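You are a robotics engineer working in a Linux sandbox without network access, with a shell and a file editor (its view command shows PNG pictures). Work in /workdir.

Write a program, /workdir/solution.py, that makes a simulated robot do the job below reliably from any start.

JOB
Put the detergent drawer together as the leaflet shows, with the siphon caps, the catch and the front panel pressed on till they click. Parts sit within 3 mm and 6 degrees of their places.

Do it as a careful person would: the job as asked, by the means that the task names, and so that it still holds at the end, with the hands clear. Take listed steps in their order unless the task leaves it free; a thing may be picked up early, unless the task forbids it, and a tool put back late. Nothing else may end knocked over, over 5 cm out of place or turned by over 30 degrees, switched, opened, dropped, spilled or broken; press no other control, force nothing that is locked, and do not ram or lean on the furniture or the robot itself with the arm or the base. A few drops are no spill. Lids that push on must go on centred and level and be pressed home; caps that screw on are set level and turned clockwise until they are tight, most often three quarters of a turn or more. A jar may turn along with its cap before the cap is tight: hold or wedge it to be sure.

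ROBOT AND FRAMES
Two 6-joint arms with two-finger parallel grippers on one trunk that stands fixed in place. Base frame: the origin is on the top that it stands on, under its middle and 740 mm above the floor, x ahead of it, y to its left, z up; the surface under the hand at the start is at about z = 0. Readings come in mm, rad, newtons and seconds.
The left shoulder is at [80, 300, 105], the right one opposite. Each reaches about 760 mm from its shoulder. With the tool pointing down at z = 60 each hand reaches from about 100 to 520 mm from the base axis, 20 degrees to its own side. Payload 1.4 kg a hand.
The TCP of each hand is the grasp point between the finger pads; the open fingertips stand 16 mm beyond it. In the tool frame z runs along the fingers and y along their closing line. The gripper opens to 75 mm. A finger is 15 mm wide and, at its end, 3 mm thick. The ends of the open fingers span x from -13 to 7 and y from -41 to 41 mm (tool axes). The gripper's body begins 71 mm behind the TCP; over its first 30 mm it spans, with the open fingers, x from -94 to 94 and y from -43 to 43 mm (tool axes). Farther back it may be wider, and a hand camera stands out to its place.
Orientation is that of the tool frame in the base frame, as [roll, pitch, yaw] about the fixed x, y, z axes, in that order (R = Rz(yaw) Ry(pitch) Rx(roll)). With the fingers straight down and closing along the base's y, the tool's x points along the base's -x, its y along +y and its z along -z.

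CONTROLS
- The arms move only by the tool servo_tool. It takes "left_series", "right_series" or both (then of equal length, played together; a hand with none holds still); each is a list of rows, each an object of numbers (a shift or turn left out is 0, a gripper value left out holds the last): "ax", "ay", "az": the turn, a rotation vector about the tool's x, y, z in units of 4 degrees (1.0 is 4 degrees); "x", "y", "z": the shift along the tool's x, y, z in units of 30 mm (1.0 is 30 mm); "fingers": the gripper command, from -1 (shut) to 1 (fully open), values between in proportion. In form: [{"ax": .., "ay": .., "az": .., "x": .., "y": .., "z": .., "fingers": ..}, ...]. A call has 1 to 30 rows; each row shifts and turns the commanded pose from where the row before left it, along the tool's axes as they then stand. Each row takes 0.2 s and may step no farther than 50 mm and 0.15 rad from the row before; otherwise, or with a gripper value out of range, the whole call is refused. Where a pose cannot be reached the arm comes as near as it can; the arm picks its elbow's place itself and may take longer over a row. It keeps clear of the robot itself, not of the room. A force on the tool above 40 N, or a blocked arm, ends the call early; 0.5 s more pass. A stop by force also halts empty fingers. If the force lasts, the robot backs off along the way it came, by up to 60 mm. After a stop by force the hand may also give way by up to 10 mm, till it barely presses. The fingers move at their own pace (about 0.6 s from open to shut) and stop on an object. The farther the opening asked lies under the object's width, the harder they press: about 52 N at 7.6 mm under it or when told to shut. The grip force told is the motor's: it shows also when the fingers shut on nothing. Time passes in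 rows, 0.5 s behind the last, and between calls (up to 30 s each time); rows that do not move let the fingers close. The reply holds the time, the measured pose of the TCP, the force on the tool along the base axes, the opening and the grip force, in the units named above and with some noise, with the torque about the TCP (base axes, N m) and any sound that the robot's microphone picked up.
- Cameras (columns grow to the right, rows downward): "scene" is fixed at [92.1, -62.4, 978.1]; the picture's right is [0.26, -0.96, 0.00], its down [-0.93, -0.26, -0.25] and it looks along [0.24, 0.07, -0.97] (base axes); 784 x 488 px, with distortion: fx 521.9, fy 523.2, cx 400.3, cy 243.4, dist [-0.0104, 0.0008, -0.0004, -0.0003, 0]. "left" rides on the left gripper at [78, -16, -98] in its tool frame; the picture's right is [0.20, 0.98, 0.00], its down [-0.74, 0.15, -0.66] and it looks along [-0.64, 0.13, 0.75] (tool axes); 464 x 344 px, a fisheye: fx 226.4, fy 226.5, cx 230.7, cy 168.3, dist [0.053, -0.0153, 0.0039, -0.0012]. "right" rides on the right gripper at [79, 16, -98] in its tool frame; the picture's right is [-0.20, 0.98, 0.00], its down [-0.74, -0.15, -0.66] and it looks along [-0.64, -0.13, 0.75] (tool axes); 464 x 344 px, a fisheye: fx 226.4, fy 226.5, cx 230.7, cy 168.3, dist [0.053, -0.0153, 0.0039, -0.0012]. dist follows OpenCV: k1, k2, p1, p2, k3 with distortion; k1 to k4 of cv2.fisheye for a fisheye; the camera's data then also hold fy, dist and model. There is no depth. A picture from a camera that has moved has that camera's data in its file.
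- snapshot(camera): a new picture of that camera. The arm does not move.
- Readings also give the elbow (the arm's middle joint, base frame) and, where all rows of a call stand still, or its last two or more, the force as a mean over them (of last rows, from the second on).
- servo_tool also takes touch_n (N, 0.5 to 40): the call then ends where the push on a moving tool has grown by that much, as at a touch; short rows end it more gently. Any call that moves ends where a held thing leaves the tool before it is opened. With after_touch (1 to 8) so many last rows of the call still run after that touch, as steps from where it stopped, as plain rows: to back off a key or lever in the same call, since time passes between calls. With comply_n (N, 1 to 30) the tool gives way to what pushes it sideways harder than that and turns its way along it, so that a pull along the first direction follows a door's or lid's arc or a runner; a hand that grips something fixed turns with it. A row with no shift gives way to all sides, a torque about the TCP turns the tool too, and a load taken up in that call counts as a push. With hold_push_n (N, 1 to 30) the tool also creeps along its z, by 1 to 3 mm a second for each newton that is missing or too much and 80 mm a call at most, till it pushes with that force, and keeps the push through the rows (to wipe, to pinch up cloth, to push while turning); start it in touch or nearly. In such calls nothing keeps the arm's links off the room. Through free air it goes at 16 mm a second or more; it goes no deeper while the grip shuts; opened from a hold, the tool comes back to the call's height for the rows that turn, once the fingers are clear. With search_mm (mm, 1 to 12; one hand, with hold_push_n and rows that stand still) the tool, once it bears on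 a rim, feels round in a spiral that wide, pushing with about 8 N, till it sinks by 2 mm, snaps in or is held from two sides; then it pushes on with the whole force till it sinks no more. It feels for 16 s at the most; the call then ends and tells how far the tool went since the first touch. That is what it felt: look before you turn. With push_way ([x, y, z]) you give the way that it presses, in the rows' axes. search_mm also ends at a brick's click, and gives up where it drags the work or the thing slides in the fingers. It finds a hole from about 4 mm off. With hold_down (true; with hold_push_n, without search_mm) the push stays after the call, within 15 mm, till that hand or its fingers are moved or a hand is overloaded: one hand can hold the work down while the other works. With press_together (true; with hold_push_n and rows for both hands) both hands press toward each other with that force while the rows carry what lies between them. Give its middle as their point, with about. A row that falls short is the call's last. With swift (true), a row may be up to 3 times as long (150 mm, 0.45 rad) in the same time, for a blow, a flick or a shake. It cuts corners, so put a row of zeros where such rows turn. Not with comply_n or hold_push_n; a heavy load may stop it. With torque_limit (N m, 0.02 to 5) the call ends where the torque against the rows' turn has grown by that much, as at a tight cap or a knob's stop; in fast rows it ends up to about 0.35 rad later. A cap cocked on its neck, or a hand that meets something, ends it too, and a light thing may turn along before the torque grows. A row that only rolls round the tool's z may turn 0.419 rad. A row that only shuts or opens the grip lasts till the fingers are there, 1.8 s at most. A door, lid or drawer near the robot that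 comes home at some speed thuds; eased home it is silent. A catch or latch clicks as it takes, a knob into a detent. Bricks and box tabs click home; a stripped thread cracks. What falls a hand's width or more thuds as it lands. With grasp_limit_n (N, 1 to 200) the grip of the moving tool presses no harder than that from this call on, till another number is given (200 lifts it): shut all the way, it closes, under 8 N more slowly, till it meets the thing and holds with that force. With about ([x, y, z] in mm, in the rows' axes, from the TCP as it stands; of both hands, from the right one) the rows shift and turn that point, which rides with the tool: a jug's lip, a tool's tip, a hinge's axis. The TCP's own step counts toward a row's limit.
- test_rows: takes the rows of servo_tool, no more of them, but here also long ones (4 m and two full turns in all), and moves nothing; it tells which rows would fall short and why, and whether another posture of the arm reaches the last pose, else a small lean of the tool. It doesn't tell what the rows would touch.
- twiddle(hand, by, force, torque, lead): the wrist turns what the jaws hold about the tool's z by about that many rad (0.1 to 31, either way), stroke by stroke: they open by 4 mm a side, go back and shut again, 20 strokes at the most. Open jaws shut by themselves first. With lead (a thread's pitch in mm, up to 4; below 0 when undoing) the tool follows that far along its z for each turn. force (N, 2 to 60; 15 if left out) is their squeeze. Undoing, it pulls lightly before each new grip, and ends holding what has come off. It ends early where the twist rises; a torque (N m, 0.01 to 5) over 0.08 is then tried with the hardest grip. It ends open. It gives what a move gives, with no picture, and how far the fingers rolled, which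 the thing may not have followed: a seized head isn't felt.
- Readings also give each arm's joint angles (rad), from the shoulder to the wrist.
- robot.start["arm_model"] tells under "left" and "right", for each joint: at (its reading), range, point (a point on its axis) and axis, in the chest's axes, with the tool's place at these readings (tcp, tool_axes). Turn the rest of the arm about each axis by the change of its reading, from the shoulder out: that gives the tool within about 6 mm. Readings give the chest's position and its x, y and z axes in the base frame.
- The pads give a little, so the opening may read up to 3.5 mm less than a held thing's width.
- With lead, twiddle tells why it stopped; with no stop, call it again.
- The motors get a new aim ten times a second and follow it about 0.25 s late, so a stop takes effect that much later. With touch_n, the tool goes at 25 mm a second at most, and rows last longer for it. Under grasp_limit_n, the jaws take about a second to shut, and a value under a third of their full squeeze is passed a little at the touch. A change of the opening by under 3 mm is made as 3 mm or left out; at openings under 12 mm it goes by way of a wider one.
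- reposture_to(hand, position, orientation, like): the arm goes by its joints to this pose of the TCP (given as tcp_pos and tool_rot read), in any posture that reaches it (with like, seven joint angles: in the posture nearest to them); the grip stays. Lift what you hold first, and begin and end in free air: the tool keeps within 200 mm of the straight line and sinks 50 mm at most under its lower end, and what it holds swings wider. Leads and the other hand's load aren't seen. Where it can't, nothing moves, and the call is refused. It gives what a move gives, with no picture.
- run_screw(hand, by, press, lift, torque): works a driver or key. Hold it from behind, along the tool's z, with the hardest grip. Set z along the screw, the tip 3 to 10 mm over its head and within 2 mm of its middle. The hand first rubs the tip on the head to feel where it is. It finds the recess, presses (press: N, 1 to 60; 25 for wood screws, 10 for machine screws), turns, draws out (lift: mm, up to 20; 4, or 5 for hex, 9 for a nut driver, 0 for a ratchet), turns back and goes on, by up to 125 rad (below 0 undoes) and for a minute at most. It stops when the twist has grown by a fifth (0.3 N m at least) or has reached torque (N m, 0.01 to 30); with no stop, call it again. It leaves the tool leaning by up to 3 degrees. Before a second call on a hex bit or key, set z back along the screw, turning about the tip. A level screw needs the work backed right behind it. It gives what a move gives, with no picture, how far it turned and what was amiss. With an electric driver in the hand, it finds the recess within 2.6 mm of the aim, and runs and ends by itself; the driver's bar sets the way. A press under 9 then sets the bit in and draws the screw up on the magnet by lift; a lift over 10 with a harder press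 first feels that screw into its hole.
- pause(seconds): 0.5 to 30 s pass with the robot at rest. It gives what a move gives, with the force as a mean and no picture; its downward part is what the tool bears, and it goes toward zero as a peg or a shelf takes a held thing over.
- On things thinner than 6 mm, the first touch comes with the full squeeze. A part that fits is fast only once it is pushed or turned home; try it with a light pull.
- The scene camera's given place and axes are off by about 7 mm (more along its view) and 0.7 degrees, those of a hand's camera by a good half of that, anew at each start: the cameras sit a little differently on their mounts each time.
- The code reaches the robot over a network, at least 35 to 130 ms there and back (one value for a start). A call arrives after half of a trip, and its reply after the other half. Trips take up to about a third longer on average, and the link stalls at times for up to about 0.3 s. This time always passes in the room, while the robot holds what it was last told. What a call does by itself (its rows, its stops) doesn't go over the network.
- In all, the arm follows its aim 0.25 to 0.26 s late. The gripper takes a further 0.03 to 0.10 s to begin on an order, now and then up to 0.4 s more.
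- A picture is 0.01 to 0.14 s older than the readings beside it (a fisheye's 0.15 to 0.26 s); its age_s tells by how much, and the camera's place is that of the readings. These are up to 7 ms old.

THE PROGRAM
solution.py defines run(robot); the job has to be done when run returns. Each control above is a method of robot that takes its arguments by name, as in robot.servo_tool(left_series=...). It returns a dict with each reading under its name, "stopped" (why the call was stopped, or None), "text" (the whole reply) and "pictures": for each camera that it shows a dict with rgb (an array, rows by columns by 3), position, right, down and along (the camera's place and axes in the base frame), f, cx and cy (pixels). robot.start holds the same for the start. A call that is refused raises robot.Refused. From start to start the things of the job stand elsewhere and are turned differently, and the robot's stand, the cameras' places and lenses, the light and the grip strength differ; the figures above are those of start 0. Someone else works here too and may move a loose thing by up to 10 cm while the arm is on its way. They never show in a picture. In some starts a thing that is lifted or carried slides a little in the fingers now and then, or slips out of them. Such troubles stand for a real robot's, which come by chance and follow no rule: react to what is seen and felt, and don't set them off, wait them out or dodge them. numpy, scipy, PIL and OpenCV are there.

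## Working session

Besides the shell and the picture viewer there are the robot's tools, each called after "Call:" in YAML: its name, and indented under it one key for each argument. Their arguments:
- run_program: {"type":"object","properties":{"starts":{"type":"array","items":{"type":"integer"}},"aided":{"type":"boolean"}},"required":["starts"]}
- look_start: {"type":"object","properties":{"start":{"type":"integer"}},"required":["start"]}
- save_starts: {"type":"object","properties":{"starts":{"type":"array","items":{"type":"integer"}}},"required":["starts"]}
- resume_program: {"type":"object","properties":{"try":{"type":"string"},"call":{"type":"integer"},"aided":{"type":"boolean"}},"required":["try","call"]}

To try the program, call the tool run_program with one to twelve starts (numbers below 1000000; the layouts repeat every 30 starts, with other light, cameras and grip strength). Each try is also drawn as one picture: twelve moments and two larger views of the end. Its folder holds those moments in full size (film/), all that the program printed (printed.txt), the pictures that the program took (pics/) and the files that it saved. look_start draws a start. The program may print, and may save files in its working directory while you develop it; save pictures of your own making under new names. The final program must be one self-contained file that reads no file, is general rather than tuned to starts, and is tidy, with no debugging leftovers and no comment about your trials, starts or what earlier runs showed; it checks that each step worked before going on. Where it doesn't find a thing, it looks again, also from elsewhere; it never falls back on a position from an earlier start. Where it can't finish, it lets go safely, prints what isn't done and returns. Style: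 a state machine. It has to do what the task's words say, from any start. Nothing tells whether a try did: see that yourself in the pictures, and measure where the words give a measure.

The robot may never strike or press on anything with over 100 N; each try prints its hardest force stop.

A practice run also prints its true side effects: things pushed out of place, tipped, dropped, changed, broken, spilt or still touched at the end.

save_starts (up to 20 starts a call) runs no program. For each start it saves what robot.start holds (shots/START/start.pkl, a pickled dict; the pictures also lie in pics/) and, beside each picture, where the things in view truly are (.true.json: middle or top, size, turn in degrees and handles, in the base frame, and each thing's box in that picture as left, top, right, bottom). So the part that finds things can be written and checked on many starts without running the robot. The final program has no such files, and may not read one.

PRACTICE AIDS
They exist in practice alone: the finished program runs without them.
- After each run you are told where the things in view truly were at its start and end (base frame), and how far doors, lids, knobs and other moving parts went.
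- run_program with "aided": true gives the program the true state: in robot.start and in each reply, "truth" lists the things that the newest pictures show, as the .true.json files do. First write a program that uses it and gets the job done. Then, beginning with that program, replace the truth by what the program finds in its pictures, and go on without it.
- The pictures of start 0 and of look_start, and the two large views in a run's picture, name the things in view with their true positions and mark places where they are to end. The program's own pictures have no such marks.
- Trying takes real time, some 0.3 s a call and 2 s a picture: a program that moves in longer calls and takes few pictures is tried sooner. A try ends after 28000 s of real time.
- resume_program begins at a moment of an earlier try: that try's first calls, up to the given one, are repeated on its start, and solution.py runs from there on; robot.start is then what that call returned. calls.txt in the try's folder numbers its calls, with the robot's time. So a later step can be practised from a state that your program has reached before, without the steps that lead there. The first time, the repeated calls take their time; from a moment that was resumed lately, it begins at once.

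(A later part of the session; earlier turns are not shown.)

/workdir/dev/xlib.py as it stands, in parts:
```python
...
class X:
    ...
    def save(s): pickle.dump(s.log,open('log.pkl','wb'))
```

View /workdir/view/a.png

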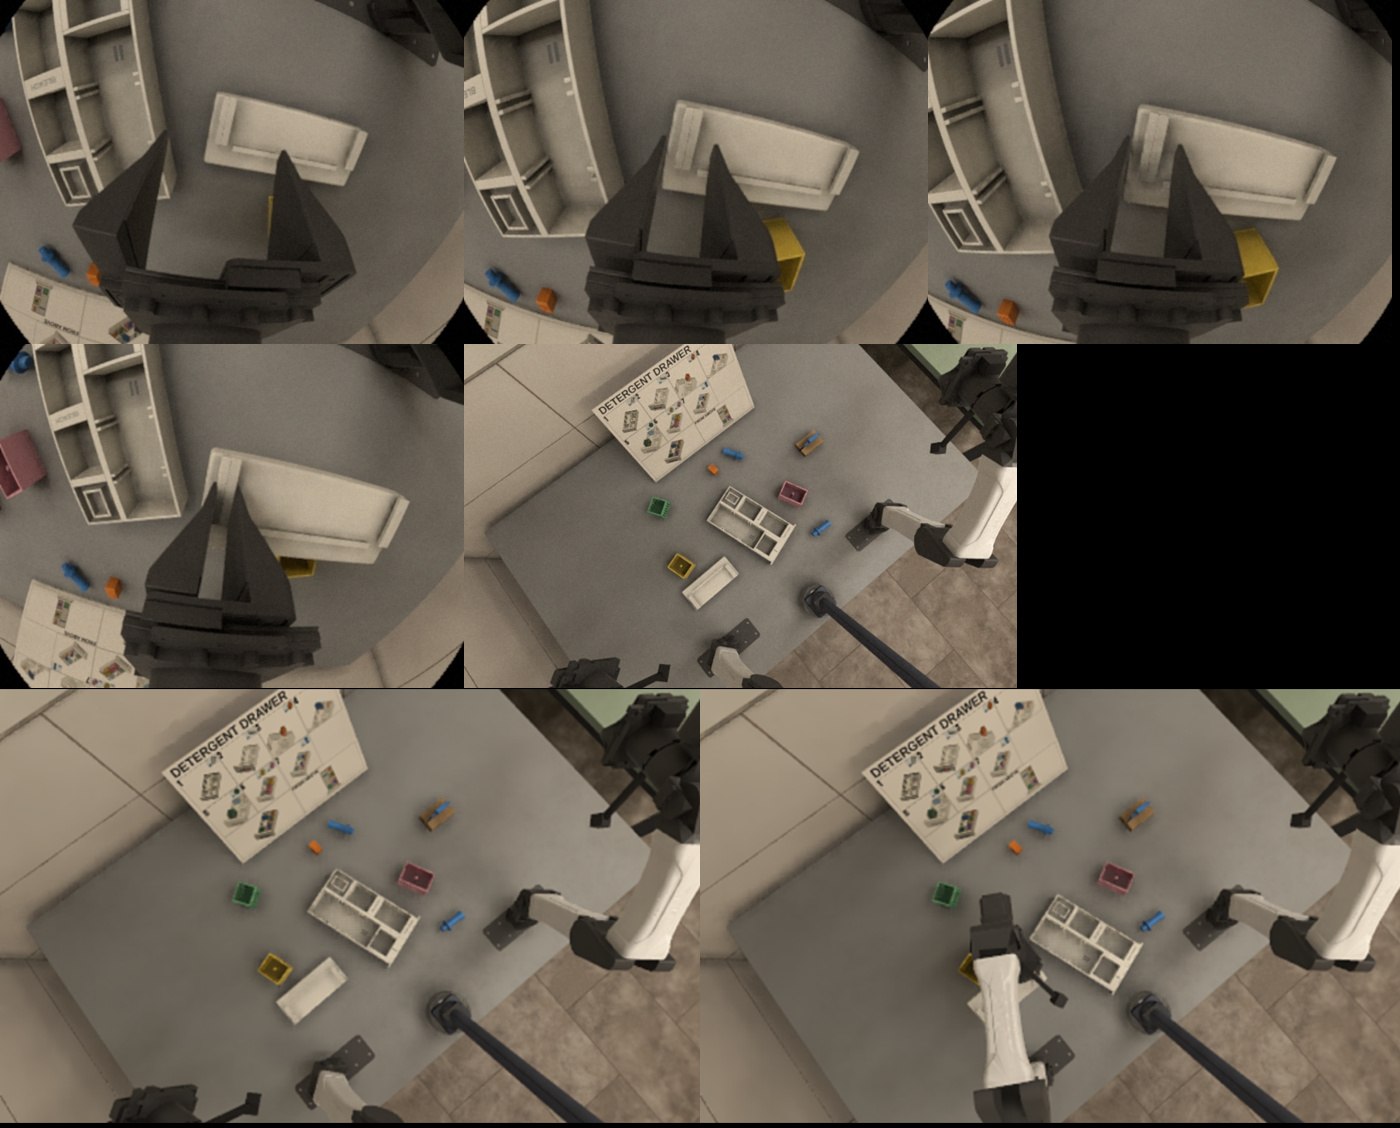

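Call:
run_program:
  starts: [312,313,314,315,316,317,318,319,320,321,322,323]

```text
start 312: the program ran to its end; ended at 805 s after 454 calls; force stops 0; side effects: none; picture: runs/035_start312/film.png
truly, at the start (base frame, mm): detergent drawer middle [316.0, 167.0, 23.0], turned -88.0 degrees; softener cup middle [228.0, -3.0, 28.0], turned -44.0 degrees; bleach cup middle [503.0, 45.0, 28.0], turned 7.0 degrees; tablet basket middle [452.0, 392.0, 28.0], turned -100.0 degrees; liquid gate middle [398.0, -110.0, 37.0], turned -90.0 degrees; siphon cap middle [350.0, -18.0, 34.0], turned -122.0 degrees; siphon cap middle [422.0, -15.0, 14.0], turned -80.0 degrees; release catch middle [320.0, 51.0, 10.0], turned 165.0 degrees; drawer front panel middle [207.0, 377.0, 15.0], turned -42.0 degrees; detergent drawer leaflet middle [689.0, 178.0, 133.0], turned -86.0 degrees
truly, at the end (base frame, mm): detergent drawer middle [319.0, 169.0, 23.0], turned -89.0 degrees; softener cup middle [257.0, 131.0, 32.0], turned -89.0 degrees; bleach cup middle [346.0, 133.0, 32.0], turned -89.0 degrees; tablet basket middle [242.0, 197.0, 32.0], turned 91.0 degrees; liquid gate middle [383.0, 199.0, 35.0], turned -89.0 degrees; siphon cap middle [346.0, 133.0, 43.0], turned 29.0 degrees; siphon cap middle [257.0, 131.0, 43.0], turned -137.0 degrees; release catch middle [411.0, 134.0, 48.0], turned -89.0 degrees; drawer front panel middle [193.0, 167.0, 36.0], turned -89.0 degrees

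start 313: the program ran to its end; ended at 781 s after 401 calls; force stops 0; side effects: none; picture: runs/035_start313/film.png
truly, at the start (base frame, mm): detergent drawer middle [375.0, -26.0, 23.0], turned 83.0 degrees; softener cup middle [566.0, -292.0, 28.0], turned -127.0 degrees; bleach cup middle [384.0, 314.0, 28.0], turned -145.0 degrees; tablet basket middle [104.0, 98.0, 28.0], turned 94.0 degrees; liquid gate middle [398.0, -310.0, 37.0], turned -90.0 degrees; siphon cap middle [172.0, -248.0, 14.0], turned -101.0 degrees; siphon cap middle [489.0, -183.0, 34.0], turned -125.0 degrees; release catch middle [411.0, -154.0, 10.0], turned 55.0 degrees; drawer front panel middle [304.0, 112.0, 15.0], turned -5.0 degrees; detergent drawer leaflet middle [670.0, 112.0, 133.0], turned -86.0 degrees
truly, at the end (base frame, mm): detergent drawer middle [370.0, -23.0, 23.0], turned 84.0 degrees; softener cup middle [434.0, 7.0, 32.0], turned -96.0 degrees; bleach cup middle [347.0, 16.0, 32.0], turned -96.0 degrees; tablet basket middle [443.0, -61.0, 32.0], turned -96.0 degrees; liquid gate middle [303.0, -46.0, 35.0], turned 84.0 degrees; siphon cap middle [347.0, 16.0, 43.0], turned -147.0 degrees; siphon cap middle [434.0, 7.0, 43.0], turned 120.0 degrees; release catch middle [282.0, 22.0, 48.0], turned 84.0 degrees; drawer front panel middle [495.0, -36.0, 36.0], turned 84.0 degrees

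start 314: the program ran to its end; ended at 642 s after 343 calls; force stops 0; side effects: none; picture: runs/035_start314/film.png
truly, at the start (base frame, mm): detergent drawer middle [392.0, 6.0, 23.0], turned -79.0 degrees; softener cup middle [172.0, -202.0, 28.0], turned 9.0 degrees; bleach cup middle [559.0, 273.0, 28.0], turned 63.0 degrees; tablet basket middle [381.0, 256.0, 28.0], turned -45.0 degrees; liquid gate middle [398.0, -310.0, 37.0], turned -90.0 degrees; siphon cap middle [271.0, -220.0, 34.0], turned -105.0 degrees; siphon cap middle [523.0, -171.0, 14.0], turned 3.0 degrees; release catch middle [369.0, -124.0, 10.0], turned -30.0 degrees; drawer front panel middle [196.0, 237.0, 36.0], turned -99.0 degrees; detergent drawer leaflet middle [690.0, 3.0, 133.0], turned -89.0 degrees
truly, at the end (base frame, mm): detergent drawer middle [399.0, 4.0, 23.0], turned -78.0 degrees; softener cup middle [347.0, -44.0, 32.0], turned -78.0 degrees; bleach cup middle [432.0, -25.0, 32.0], turned 102.0 degrees; tablet basket middle [318.0, 18.0, 32.0], turned 102.0 degrees; liquid gate middle [457.0, 47.0, 35.0], turned -78.0 degrees; siphon cap middle [432.0, -25.0, 43.0], turned 66.0 degrees; siphon cap middle [347.0, -44.0, 43.0], turned -62.0 degrees; release catch middle [496.0, -13.0, 48.0], turned -79.0 degrees; drawer front panel middle [276.0, -21.0, 36.0], turned -78.0 degrees

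start 315: the program crashed; ended at 0 s after 0 calls; force stops 0; side effects: none; picture: runs/035_start315/film.png
truly, at the start (base frame, mm): detergent drawer middle [315.0, 155.0, 23.0], turned -97.0 degrees; softener cup middle [496.0, -23.0, 28.0], turned -2.0 degrees; bleach cup middle [497.0, 451.0, 28.0], turned -88.0 degrees; tablet basket middle [355.0, 288.0, 28.0], turned -93.0 degrees; liquid gate middle [398.0, -160.0, 37.0], turned -90.0 degrees; siphon cap middle [341.0, -147.0, 34.0], turned -86.0 degrees; siphon cap middle [416.0, -34.0, 14.0], turned 149.0 degrees; release catch middle [487.0, 168.0, 10.0], turned 64.0 degrees; drawer front panel middle [315.0, 368.0, 15.0], turned 170.0 degrees; detergent drawer leaflet middle [677.0, 172.0, 133.0], turned -97.0 degrees
truly, at the end (base frame, mm): detergent drawer middle [315.0, 155.0, 23.0], turned -97.0 degrees; softener cup middle [496.0, -23.0, 28.0], turned -2.0 degrees; bleach cup middle [497.0, 451.0, 28.0], turned -88.0 degrees; tablet basket middle [355.0, 288.0, 28.0], turned -93.0 degrees; liquid gate middle [398.0, -160.0, 37.0], turned -90.0 degrees; siphon cap middle [341.0, -147.0, 34.0], turned -86.0 degrees; siphon cap middle [416.0, -34.0, 14.0], turned 149.0 degrees; release catch middle [487.0, 168.0, 10.0], turned 64.0 degrees; drawer front panel middle [315.0, 368.0, 15.0], turned 170.0 degrees; detergent drawer leaflet middle [677.0, 172.0, 133.0], turned -97.0 degrees
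  ret = ret.dtype.type(ret / rcount)
  ret = um.true_divide(
  r = _umath_linalg.det(a, signature=signature)
Traceback (most recent call last):
  File "solution.py", line 2376, in run
    Job(robot).run()
    ~~~^^^^^^^
  File "solution.py", line 1774, in __init__
    self.world, self.rng = World(robot), np.random.default_rng(0)
                           ~~~~~^^^^^^^
  File "solution.py", line 1099, in __init__
    self.see_fingers(arm)
    ~~~~~~~~~~~~~~~~^^^^^
  File "solution.py", line 1201, in see_fingers
    sighting = Sighting(self.view, shape, DARK, T, slopes @ self.belief.cov @ slopes.T + spread(0.3, 0.01), -EZ)
  File "solution.py", line 640, in __init__
    move = np.linalg.solve(self.information + prior, weighted @ gap - prior @ offset(inv(guess) @ T))
                                                                              ~~~~~~^^^^^^^^^^^^^^^^
  File "solution.py", line 62, in offset
    return np.r_[T[:3, 3], turn_of(T[:3, :3])]
                           ~~~~~~~^^^^^^^^^^^
  File "solution.py", line 32, in turn_of
    return Rotation.from_matrix(matrix).as_rotvec()
           ~~~~~~~~~~~~~~~~~~~~^^^^^^^^
  File "scipy/spatial/transform/_rotation.pyx", line 1159, in scipy.spatial.transform._rotation.Rotation.from_matrix
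numpy.linalg.LinAlgError: SVD did not converge

start 316: the program ran to its end; ended at 769 s after 420 calls; force stops 0; side effects: none; picture: runs/035_start316/film.png
truly, at the start (base frame, mm): detergent drawer middle [360.0, 192.0, 23.0], turned -94.0 degrees; softener cup middle [504.0, -45.0, 28.0], turned 70.0 degrees; bleach cup middle [399.0, 514.0, 28.0], turned -162.0 degrees; tablet basket middle [418.0, 390.0, 28.0], turned -91.0 degrees; liquid gate middle [348.0, -110.0, 37.0], turned -90.0 degrees; siphon cap middle [286.0, -73.0, 14.0], turned -39.0 degrees; siphon cap middle [477.0, 24.0, 34.0], turned -102.0 degrees; release catch middle [408.0, -6.0, 10.0], turned 112.0 degrees; drawer front panel middle [238.0, 435.0, 15.0], turned 74.0 degrees; detergent drawer leaflet middle [621.0, 253.0, 133.0], turned -90.0 degrees
truly, at the end (base frame, mm): detergent drawer middle [368.0, 193.0, 23.0], turned -93.0 degrees; softener cup middle [305.0, 159.0, 32.0], turned 87.0 degrees; bleach cup middle [393.0, 155.0, 32.0], turned 87.0 degrees; tablet basket middle [293.0, 226.0, 32.0], turned 87.0 degrees; liquid gate middle [434.0, 219.0, 35.0], turned -93.0 degrees; siphon cap middle [305.0, 159.0, 43.0], turned -31.0 degrees; siphon cap middle [393.0, 155.0, 43.0], turned -88.0 degrees; release catch middle [458.0, 152.0, 48.0], turned 87.0 degrees; drawer front panel middle [242.0, 200.0, 36.0], turned -93.0 degrees

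start 317: the program ran to its end; ended at 625 s after 325 calls; force stops 0; side effects: none; picture: runs/035_start317/film.png
truly, at the start (base frame, mm): detergent drawer middle [227.0, 69.0, 23.0], turned -115.0 degrees; softener cup middle [217.0, -124.0, 28.0], turned 18.0 degrees; bleach cup middle [453.0, 237.0, 28.0], turned -106.0 degrees; tablet basket middle [358.0, 301.0, 28.0], turned -81.0 degrees; liquid gate middle [298.0, -260.0, 37.0], turned -90.0 degrees; siphon cap middle [109.0, -98.0, 14.0], turned 104.0 degrees; siphon cap middle [333.0, -146.0, 34.0], turned -79.0 degrees; release catch middle [284.0, -102.0, 14.0], turned -94.0 degrees; drawer front panel middle [222.0, 325.0, 36.0], turned -98.0 degrees; detergent drawer leaflet middle [534.0, -86.0, 133.0], turned -96.0 degrees
truly, at the end (base frame, mm): detergent drawer middle [231.0, 66.0, 23.0], turned -115.0 degrees; softener cup middle [159.0, 58.0, 32.0], turned 65.0 degrees; bleach cup middle [239.0, 22.0, 32.0], turned 65.0 degrees; tablet basket middle [174.0, 124.0, 32.0], turned -114.0 degrees; liquid gate middle [302.0, 65.0, 35.0], turned -115.0 degrees; siphon cap middle [159.0, 58.0, 43.0], turned -161.0 degrees; siphon cap middle [239.0, 22.0, 43.0], turned 92.0 degrees; release catch middle [299.0, -6.0, 48.0], turned 66.0 degrees; drawer front panel middle [117.0, 119.0, 36.0], turned -115.0 degrees

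start 318: the program ran to its end; ended at 705 s after 375 calls; force stops 0; side effects: none; picture: runs/035_start318/film.png
truly, at the start (base frame, mm): detergent drawer middle [357.0, -29.0, 23.0], turned 85.0 degrees; softener cup middle [259.0, -187.0, 28.0], turned 93.0 degrees; bleach cup middle [397.0, 202.0, 28.0], turned -66.0 degrees; tablet basket middle [428.0, 321.0, 28.0], turned 84.0 degrees; liquid gate middle [398.0, -310.0, 37.0], turned -90.0 degrees; siphon cap middle [203.0, -297.0, 34.0], turned -90.0 degrees; siphon cap middle [339.0, -173.0, 34.0], turned -107.0 degrees; release catch middle [414.0, -139.0, 14.0], turned -103.0 degrees; drawer front panel middle [200.0, 181.0, 15.0], turned 110.0 degrees; detergent drawer leaflet middle [714.0, 128.0, 133.0], turned -90.0 degrees
truly, at the end (base frame, mm): detergent drawer middle [348.0, -25.0, 23.0], turned 86.0 degrees; softener cup middle [412.0, 8.0, 32.0], turned 86.0 degrees; bleach cup middle [324.0, 14.0, 32.0], turned -94.0 degrees; tablet basket middle [422.0, -60.0, 32.0], turned 86.0 degrees; liquid gate middle [282.0, -50.0, 35.0], turned 86.0 degrees; siphon cap middle [412.0, 8.0, 43.0], turned -4.0 degrees; siphon cap middle [324.0, 14.0, 43.0], turned 115.0 degrees; release catch middle [258.0, 17.0, 48.0], turned -94.0 degrees; drawer front panel middle [473.0, -33.0, 36.0], turned 86.0 degrees

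start 319: the program ran to its end; ended at 692 s after 348 calls; force stops 0; side effects: none; picture: runs/035_start319/film.png
truly, at the start (base frame, mm): detergent drawer middle [361.0, 28.0, 23.0], turned -101.0 degrees; softener cup middle [221.0, -270.0, 28.0], turned -147.0 degrees; bleach cup middle [524.0, 202.0, 28.0], turned -137.0 degrees; tablet basket middle [372.0, 207.0, 28.0], turned -60.0 degrees; liquid gate middle [398.0, -310.0, 37.0], turned -90.0 degrees; siphon cap middle [162.0, -173.0, 34.0], turned -97.0 degrees; siphon cap middle [463.0, -230.0, 14.0], turned 94.0 degrees; release catch middle [333.0, -152.0, 14.0], turned -123.0 degrees; drawer front panel middle [219.0, 224.0, 36.0], turned -77.0 degrees; detergent drawer leaflet middle [702.0, 2.0, 133.0], turned -91.0 degrees
truly, at the end (base frame, mm): detergent drawer middle [366.0, 26.0, 23.0], turned -102.0 degrees; softener cup middle [299.0, 2.0, 32.0], turned 78.0 degrees; bleach cup middle [385.0, -16.0, 32.0], turned -102.0 degrees; tablet basket middle [297.0, 71.0, 32.0], turned -102.0 degrees; liquid gate middle [436.0, 42.0, 35.0], turned 78.0 degrees; siphon cap middle [299.0, 2.0, 43.0], turned 73.0 degrees; siphon cap middle [385.0, -16.0, 43.0], turned 81.0 degrees; release catch middle [449.0, -28.0, 48.0], turned -102.0 degrees; drawer front panel middle [243.0, 51.0, 36.0], turned -102.0 degrees

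start 320: the program ran to its end; ended at 713 s after 393 calls; force stops 0; side effects: none; picture: runs/035_start320/film.png
truly, at the start (base frame, mm): detergent drawer middle [328.0, 93.0, 23.0], turned -66.0 degrees; softener cup middle [579.0, -204.0, 28.0], turned 14.0 degrees; bleach cup middle [523.0, 253.0, 28.0], turned 37.0 degrees; tablet basket middle [411.0, 438.0, 28.0], turned 103.0 degrees; liquid gate middle [398.0, -210.0, 37.0], turned -90.0 degrees; siphon cap middle [295.0, -172.0, 34.0], turned -119.0 degrees; siphon cap middle [343.0, -74.0, 34.0], turned -85.0 degrees; release catch middle [508.0, -14.0, 10.0], turned -152.0 degrees; drawer front panel middle [346.0, 279.0, 15.0], turned 3.0 degrees; detergent drawer leaflet middle [695.0, 182.0, 133.0], turned -96.0 degrees
truly, at the end (base frame, mm): detergent drawer middle [334.0, 91.0, 23.0], turned -66.0 degrees; softener cup middle [293.0, 33.0, 32.0], turned 114.0 degrees; bleach cup middle [372.0, 68.0, 32.0], turned -66.0 degrees; tablet basket middle [252.0, 87.0, 32.0], turned 113.0 degrees; liquid gate middle [382.0, 144.0, 35.0], turned -67.0 degrees; siphon cap middle [293.0, 33.0, 43.0], turned -100.0 degrees; siphon cap middle [372.0, 68.0, 43.0], turned -62.0 degrees; release catch middle [433.0, 94.0, 48.0], turned -67.0 degrees; drawer front panel middle [219.0, 40.0, 36.0], turned -66.0 degrees

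start 321: the program ran to its end; ended at 898 s after 512 calls; force stops 0; side effects: none; picture: runs/035_start321/film.png
truly, at the start (base frame, mm): detergent drawer middle [326.0, -11.0, 23.0], turned -94.0 degrees; softener cup middle [183.0, -337.0, 28.0], turned 96.0 degrees; bleach cup middle [552.0, -164.0, 28.0], turned -77.0 degrees; tablet basket middle [511.0, 28.0, 28.0], turned -163.0 degrees; liquid gate middle [398.0, -310.0, 37.0], turned -90.0 degrees; siphon cap middle [302.0, -204.0, 14.0], turned 86.0 degrees; siphon cap middle [462.0, -214.0, 34.0], turned -64.0 degrees; release catch middle [355.0, -129.0, 10.0], turned -147.0 degrees; drawer front panel middle [276.0, 206.0, 15.0], turned -90.0 degrees; detergent drawer leaflet middle [710.0, 9.0, 133.0], turned -88.0 degrees
truly, at the end (base frame, mm): detergent drawer middle [335.0, -14.0, 23.0], turned -94.0 degrees; softener cup middle [272.0, -46.0, 32.0], turned -94.0 degrees; bleach cup middle [360.0, -52.0, 32.0], turned -94.0 degrees; tablet basket middle [262.0, 21.0, 32.0], turned -94.0 degrees; liquid gate middle [402.0, 11.0, 35.0], turned 86.0 degrees; siphon cap middle [272.0, -46.0, 43.0], turned -99.0 degrees; siphon cap middle [360.0, -52.0, 43.0], turned -22.0 degrees; release catch middle [425.0, -56.0, 48.0], turned -93.0 degrees; drawer front panel middle [210.0, -5.0, 36.0], turned -94.0 degrees
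halted: right arm: stopped in row 8 (right hand): the held thing left the tool; the commanded pose is now the measured one

start 322: the program ran to its end; ended at 713 s after 395 calls; force stops 0; side effects: none; picture: runs/035_start322/film.png
truly, at the start (base frame, mm): detergent drawer middle [298.0, 53.0, 23.0], turned -116.0 degrees; softener cup middle [218.0, -147.0, 28.0], turned -1.0 degrees; bleach cup middle [273.0, 287.0, 28.0], turned -96.0 degrees; tablet basket middle [291.0, 452.0, 28.0], turned -161.0 degrees; liquid gate middle [398.0, -260.0, 37.0], turned -90.0 degrees; siphon cap middle [326.0, -212.0, 14.0], turned -49.0 degrees; siphon cap middle [438.0, -152.0, 34.0], turned -86.0 degrees; release catch middle [303.0, -134.0, 10.0], turned 40.0 degrees; drawer front panel middle [369.0, 271.0, 36.0], turned -107.0 degrees; detergent drawer leaflet middle [605.0, 75.0, 133.0], turned -95.0 degrees
truly, at the end (base frame, mm): detergent drawer middle [303.0, 53.0, 23.0], turned -115.0 degrees; softener cup middle [233.0, 46.0, 32.0], turned 65.0 degrees; bleach cup middle [313.0, 9.0, 32.0], turned 65.0 degrees; tablet basket middle [246.0, 112.0, 32.0], turned 65.0 degrees; liquid gate middle [375.0, 53.0, 35.0], turned -115.0 degrees; siphon cap middle [233.0, 46.0, 43.0], turned 64.0 degrees; siphon cap middle [313.0, 9.0, 43.0], turned -50.0 degrees; release catch middle [372.0, -19.0, 48.0], turned 65.0 degrees; drawer front panel middle [189.0, 105.0, 36.0], turned -115.0 degrees

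start 323: the program ran to its end; ended at 690 s after 394 calls; force stops 0; side effects: none; picture: runs/035_start323/film.png
truly, at the start (base frame, mm): detergent drawer middle [347.0, 10.0, 23.0], turned -62.0 degrees; softener cup middle [547.0, -257.0, 28.0], turned 106.0 degrees; bleach cup middle [459.0, 240.0, 28.0], turned -151.0 degrees; tablet basket middle [109.0, 165.0, 28.0], turned 156.0 degrees; liquid gate middle [398.0, -310.0, 37.0], turned -90.0 degrees; siphon cap middle [231.0, -171.0, 14.0], turned 35.0 degrees; siphon cap middle [462.0, -230.0, 34.0], turned -90.0 degrees; release catch middle [470.0, -145.0, 14.0], turned -63.0 degrees; drawer front panel middle [313.0, 256.0, 36.0], turned -85.0 degrees; detergent drawer leaflet middle [633.0, 20.0, 133.0], turned -95.0 degrees
truly, at the end (base frame, mm): detergent drawer middle [348.0, 13.0, 23.0], turned -60.0 degrees; softener cup middle [314.0, -49.0, 32.0], turned -59.0 degrees; bleach cup middle [389.0, -4.0, 32.0], turned 120.0 degrees; tablet basket middle [267.0, 0.0, 32.0], turned 120.0 degrees; liquid gate middle [389.0, 72.0, 35.0], turned -60.0 degrees; siphon cap middle [314.0, -49.0, 43.0], turned 73.0 degrees; siphon cap middle [389.0, -4.0, 43.0], turned -76.0 degrees; release catch middle [446.0, 28.0, 48.0], turned -59.0 degrees; drawer front panel middle [240.0, -51.0, 36.0], turned -60.0 degrees
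halted: right arm: it fell short
halted: left arm: it fell short
```

```bash
cd /workdir; ls runs/035_start315/pics; python3 - <<'EOF'
from PIL import Image
d='/workdir/runs/035_start315/pics/'
W=Image.new('RGB',(1400,1020))
W.paste(Image.open(d+'000_left.png').convert('RGB').resize((696,516)),(0,0))
W.paste(Image.open(d+'000_right.png').convert('RGB').resize((696,516)),(700,0))
W.paste(Image.open(d+'000_scene.png').convert('RGB'),(0,520))
W.save('view/a.png')
EOF
sed -n 520,720p solution.py
```

```text
000_left.json
000_left.png
000_right.json
000_right.png
000_scene.json
000_scene.png
    Light comes from the way that is up; where that is zero, or close under a wall, either side may be the brighter one.
    """

    def __init__(self, view, shape, colour, T, up, screens=()):
        self.view, self.colour = view, colour
        eye = inv(T)[:3, 3]
        ray = unit(eye - shape.point)
        facing_first, facing_second = (shape.first * ray).sum(1) > 0, (shape.second * ray).sum(1) > 0
        crease = facing_first & facing_second
        i = np.flatnonzero((facing_first != facing_second) | (crease & shape.sharp))
        i = i[~shape.hides(eye, shape.point[i] + 0.3 * unit(shape.first[i] + shape.second[i]) + 0.3 * ray[i])]
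        self.whole = len(i)
        i = i[view.shows(view.project(apply(T, shape.point[i])))]
        for screen, place, margin in screens:
            local = inv(place)
            i = i[~screen.hides(local[:3, 3], apply(local @ T, shape.point[i]), margin)]
        point, first, second, crease = shape.point[i], shape.first[i], shape.second[i], crease[i]
        grazing = unit(np.cross(shape.along[i], ray[i]))
        outward = np.where(crease[:, None], unit(first + second), grazing * np.sign((grazing * (first + second)).sum(1))[:, None])
        point = point + shape.rounding[i, None] * (outward - first - second)
        soft = crease & (shape.rounding[i] > 1)
        uv = view.project(apply(T, point))
        along = view.project(apply(T, point + shape.along[i])) - uv
        lit_first = np.where(crease, first @ up > second @ up, facing_first[i])[:, None]
        lit, other = np.where(lit_first, first, second), np.where(lit_first, second, first)
        inward = unit(lit * (lit * other).sum(1)[:, None] - other)
        normal = unit(along)[:, ::-1] * [-1, 1]
        normal *= np.sign(((view.project(apply(T, point + 0.5 * inward)) - uv) * normal).sum(1))[:, None]
        beside = apply(inv(T), view.rays(uv - 1.5 * normal) * 3000)
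        rim = ~crease & ~shape.hides(eye, beside)
        top = (lit @ up > 0.7) & ~(crease & (other @ up > 0.7)) & (shape.distance(point + 6 * inward + 8 * lit) > 0)
        length = np.linalg.norm(along, axis=1)
        keep = length > 0.25 * np.linalg.norm(shape.along[i], axis=1) * view.focal[0] / np.linalg.norm(eye - point, axis=1)
        keep &= rim | (colour != DARK)
        self.channel = (rim & (colour is not None)).astype(int)[keep]
        self.signed = (top | (rim & (colour is not None)))[keep]
        self.point, self.uv, self.normal, self.rim = point[keep], uv[keep], normal[keep], rim[keep]
        self.weight = np.minimum(length[keep] / 3, 1) * np.where(self.signed, 1, 0.4) * np.where(soft[keep], 0.25, 1)
        self.telling = self.signed | (not up.any())
        self.length = length[keep][self.telling].sum()

    def steps(self, reach):
        """Places and clearness of the steps in the picture across each edge."""
        across = np.arange(-reach - 1, reach + 1.01, 0.5)
        along = self.normal[:, ::-1] * [-1, 1]
        places = (self.uv[:, None, None] + across[:, None, None] * self.normal[:, None, None]
                  + np.array([-1.2, 0, 1.2])[:, None] * along[:, None, None])
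        profile = sample(self.view.signals(self.colour), places).mean(2)
        profile = profile[np.arange(len(profile)), :, self.channel] * 120 / self.view.level
        rise = profile[:, 2:] - profile[:, :-2]
        rise = np.where(self.signed[:, None], rise, np.abs(rise))
        before, here, after = rise[:, :-2], rise[:, 1:-1], rise[:, 2:]
        peak = (here >= before) & (here > after) & (here > 2)
        place = across[2:-2] + 0.25 * (before - after) / np.minimum(before - 2 * here + after, -1e-6)
        return np.where(peak, place, 99) + BLOOM * (self.signed & (self.channel == 0))[:, None], np.minimum(here / 10, 1) * peak

    def slopes(self, T):
        """Pixel places of the edges, and how they move across themselves as the shape is nudged."""
        points = apply(T, self.point)
        uv = self.view.project(points)
        shift = np.stack([((self.view.project(points + 0.1 * T[:3, k]) - uv) * self.normal).sum(1) * 10
                          for k in range(3)], 1)
        return uv, np.c_[shift, np.cross(self.point, shift)]


def search(outline, T, cov, pixels):
    """Random search for the pose whose edges lie best on the picture's, within the covariance."""
    rng = np.random.default_rng(0)
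    i = np.flatnonzero(outline.telling)
    i = i[::max(1, len(i) // 150)]
    point = outline.point[i]
    way = np.zeros((len(i), 2, 2))
    way[np.arange(len(i)), outline.channel[i]] = outline.normal[i]
    root = np.linalg.cholesky(cov + 1e-12 * np.eye(6))
    tries = rng.normal(size=(int(np.clip(pixels ** 2 * 12, 200, 3000)), 6)) * 1.2
    tries[0], scale = 0, 1.0
    while True:
        sigma = 3.0 if scale * pixels > 6 else 2.0 if scale * pixels > 2.5 else 1.2
        moves = tries @ root.T
        moved = point @ Rotation.from_rotvec(moves[:, 3:]).as_matrix().transpose(0, 2, 1) + moves[:, None, :3]
        slope = sample(outline.view.slope(outline.colour, sigma), outline.view.project(apply(T, moved)))
        steps = np.tanh((slope * way.reshape(-1, 4)).sum(-1) / 0.06)
        score = np.where(outline.signed[i], steps, np.abs(steps)).mean(1) - 0.002 * (tries ** 2).sum(1)
        best = tries[np.argsort(-score)[:24]]
        scale *= 0.6
        if scale * pixels < 0.6:
            return T @ nudge(root @ best[0])
        jolts = rng.normal(size=(240, 6)) * scale * rng.uniform(0.2, 1, (240, 1))
        tries = np.vstack([best, best[rng.integers(len(best), size=240)] + jolts])


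class Sighting:
    """A shape's pose in a camera's frame, fitted to the picture from a guess with a covariance.

    score: how well its edges match on average; support: the same summed up; seen: the share of them that is in view.
    """

    def __init__(self, view, shape, colour, guess, cov, up, screens=()):
        self.pose, self.score, self.support, self.length, self.seen = guess, 0.0, 0.0, 0.0, 0.0
        outline = Outline(view, shape, colour, guess, up, screens)
        if outline.length < 15:
            return
        slopes = outline.slopes(guess)[1]
        pixels = np.sqrt(((slopes @ cov) * slopes).sum(1).mean())
        T = search(outline, guess, cov, pixels) if pixels > 1.2 else guess
        prior = np.linalg.inv(cov + spread(0.01, 0.01))
        for reach in (3.5, 2.5, 2.0):
            outline = Outline(view, shape, colour, T, up, screens)
            if outline.length < 15:
                return
            places, clear = outline.steps(reach)
            rows = np.arange(len(places))
            for sigma in reach * np.array([0.6, 0.4, 0.3, 0.3]):
                uv, slopes = outline.slopes(T)
                gaps = places - ((uv - outline.uv) * outline.normal).sum(1)[:, None]
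                likeness = clear * np.exp(-0.5 * (gaps / sigma) ** 2)
                pick = likeness.argmax(1)
                gap, match = gaps[rows, pick], likeness[rows, pick]
                weighted = slopes.T * match * outline.weight / sigma ** 2
                self.information = weighted @ slopes
                move = np.linalg.solve(self.information + prior, weighted @ gap - prior @ offset(inv(guess) @ T))
                self.pull = weighted @ gap - self.information @ move
                T = T @ nudge(move)
        self.pose, self.length, self.seen = T, outline.length, len(outline.point) / outline.whole
        self.score = np.average(match[outline.telling], weights=outline.weight[outline.telling])
        self.support = (match - 0.4) @ outline.weight


def silhouette(view, kind, T):
    """The pixels that a thing covers, as a mask and the place of the mask's corner."""
    outlines = [view.project(apply(T, points)) for points in kind.lumps]
    corner = np.floor(np.vstack(outlines).min(0)).astype(int) - 8
    size = np.ceil(np.vstack(outlines).max(0)).astype(int) + 8 - corner
    mask = np.zeros(size[::-1], np.uint8)
    for outline in outlines:
        cv2.fillConvexPoly(mask, cv2.convexHull(((outline - corner) * 16).astype(np.int32)), 1, shift=4)
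    return mask, corner


def window(image, corner, shape):
    """Part of an image; zero outside."""
    shift = np.float32([[1, 0, -corner[0]], [0, 1, -corner[1]]])
    return cv2.warpAffine(image, shift, (int(shape[1]), int(shape[0])), flags=cv2.INTER_NEAREST)


def contrast(view, kind, T, share, free, reach):
    """How much better a thing's silhouette has its colour than the ring round it, at the best shift in pixels."""
    mask, corner = silhouette(view, kind, T)
    ring = cv2.dilate(mask, np.ones((9, 9), np.uint8)) - cv2.dilate(mask, np.ones((3, 3), np.uint8))
    shape = np.add(mask.shape, 2 * reach)
    share, free = window(share, corner - reach, shape), window(free, corner - reach, shape)
    means = []
    for part in (mask.astype(np.float32), ring.astype(np.float32)):
        count = cv2.matchTemplate(free, part, cv2.TM_CCORR)
        means.append((cv2.matchTemplate(share * free, part, cv2.TM_CCORR) / (count + 5), count / (part.sum() + 1)))
    (inside, shown), (outside, _) = means
    score = (inside - outside) * np.minimum(shown / kind.enough, 1)
    best = np.unravel_index(score.argmax(), score.shape)
    return score[best], np.array(best[::-1]) - reach


def recess(view, T):
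    """By how much a patch as long as the recess is darker than both its sides, on the front of a panel at this pose."""
    places = np.reshape(grid(range(-85, 86), [-19.6], range(10, 36)), (171, -1, 3))
    light = cv2.blur(np.log(sample(view.light, view.project(apply(T, places))) + 5), (9, 5))
    rise = light[10:] - light[:-10]
    return np.minimum(-rise[:-RECESS], rise[RECESS:]).max()


def ribbing(view, T):
    """How clearly the catch's ribs show if it has this pose, as lines on its top or as teeth on its outline.

    Above 1 is clear; zero if they can't be told from there.
    """
    ray = unit(inv(T)[:3, 3] - [0, 0, 27])
    if abs(ray[0]) > 0.85:
        lines, channel, clear = grid([9 * np.sign(ray[0])], np.linspace(25.5, 30, 10)), 1, 0.015
    elif ray[2] > 0.4:
        lines, channel, clear = grid(np.linspace(-7, 7, 20), [27.6]), 0, 0.01
    else:
        return 0
    y = np.linspace(-12, 12, 49)
    values = sample(view.signals(ORANGE), view.project(apply(T, [[(x, along, z) for along in y] for x, z in lines])))
    taper = np.cos(y / 13 * np.pi / 2)
    trends = np.linalg.qr(taper[:, None] * np.vander(y, 4))[0]
    beat = taper * np.exp(2j * np.pi * y / RIB_PITCH)
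    beat = taper * (beat - trends @ (trends.T @ beat)) * 2 / (taper @ taper)
    return abs(values[..., channel].mean(0) @ beat) / (values[..., 0].mean() + 1) / clear


# ---------------------------------------------------------------- moving an arm

SAG = np.array([-1.5, -2.5, 10, -2.5, -1.5, -1.5]) / 1000  # rad by which the joints rest off their aim
PLAY = np.array([7.5, 25.5, 19.5, 12.5, 12.5, 12.5]) / 1000  # rad that friction keeps them short of it
RUN_UP = np.array([14, 16, 16, 14, 10, 12]) / 1000  # rad that take up the gears' slack
STIFFNESS = np.array([80, 80, 80, 10, 10, 10]) * 1000.0  # N mm per rad


class Halted(Exception):
    """An arm's move ended early, or has no way."""
```

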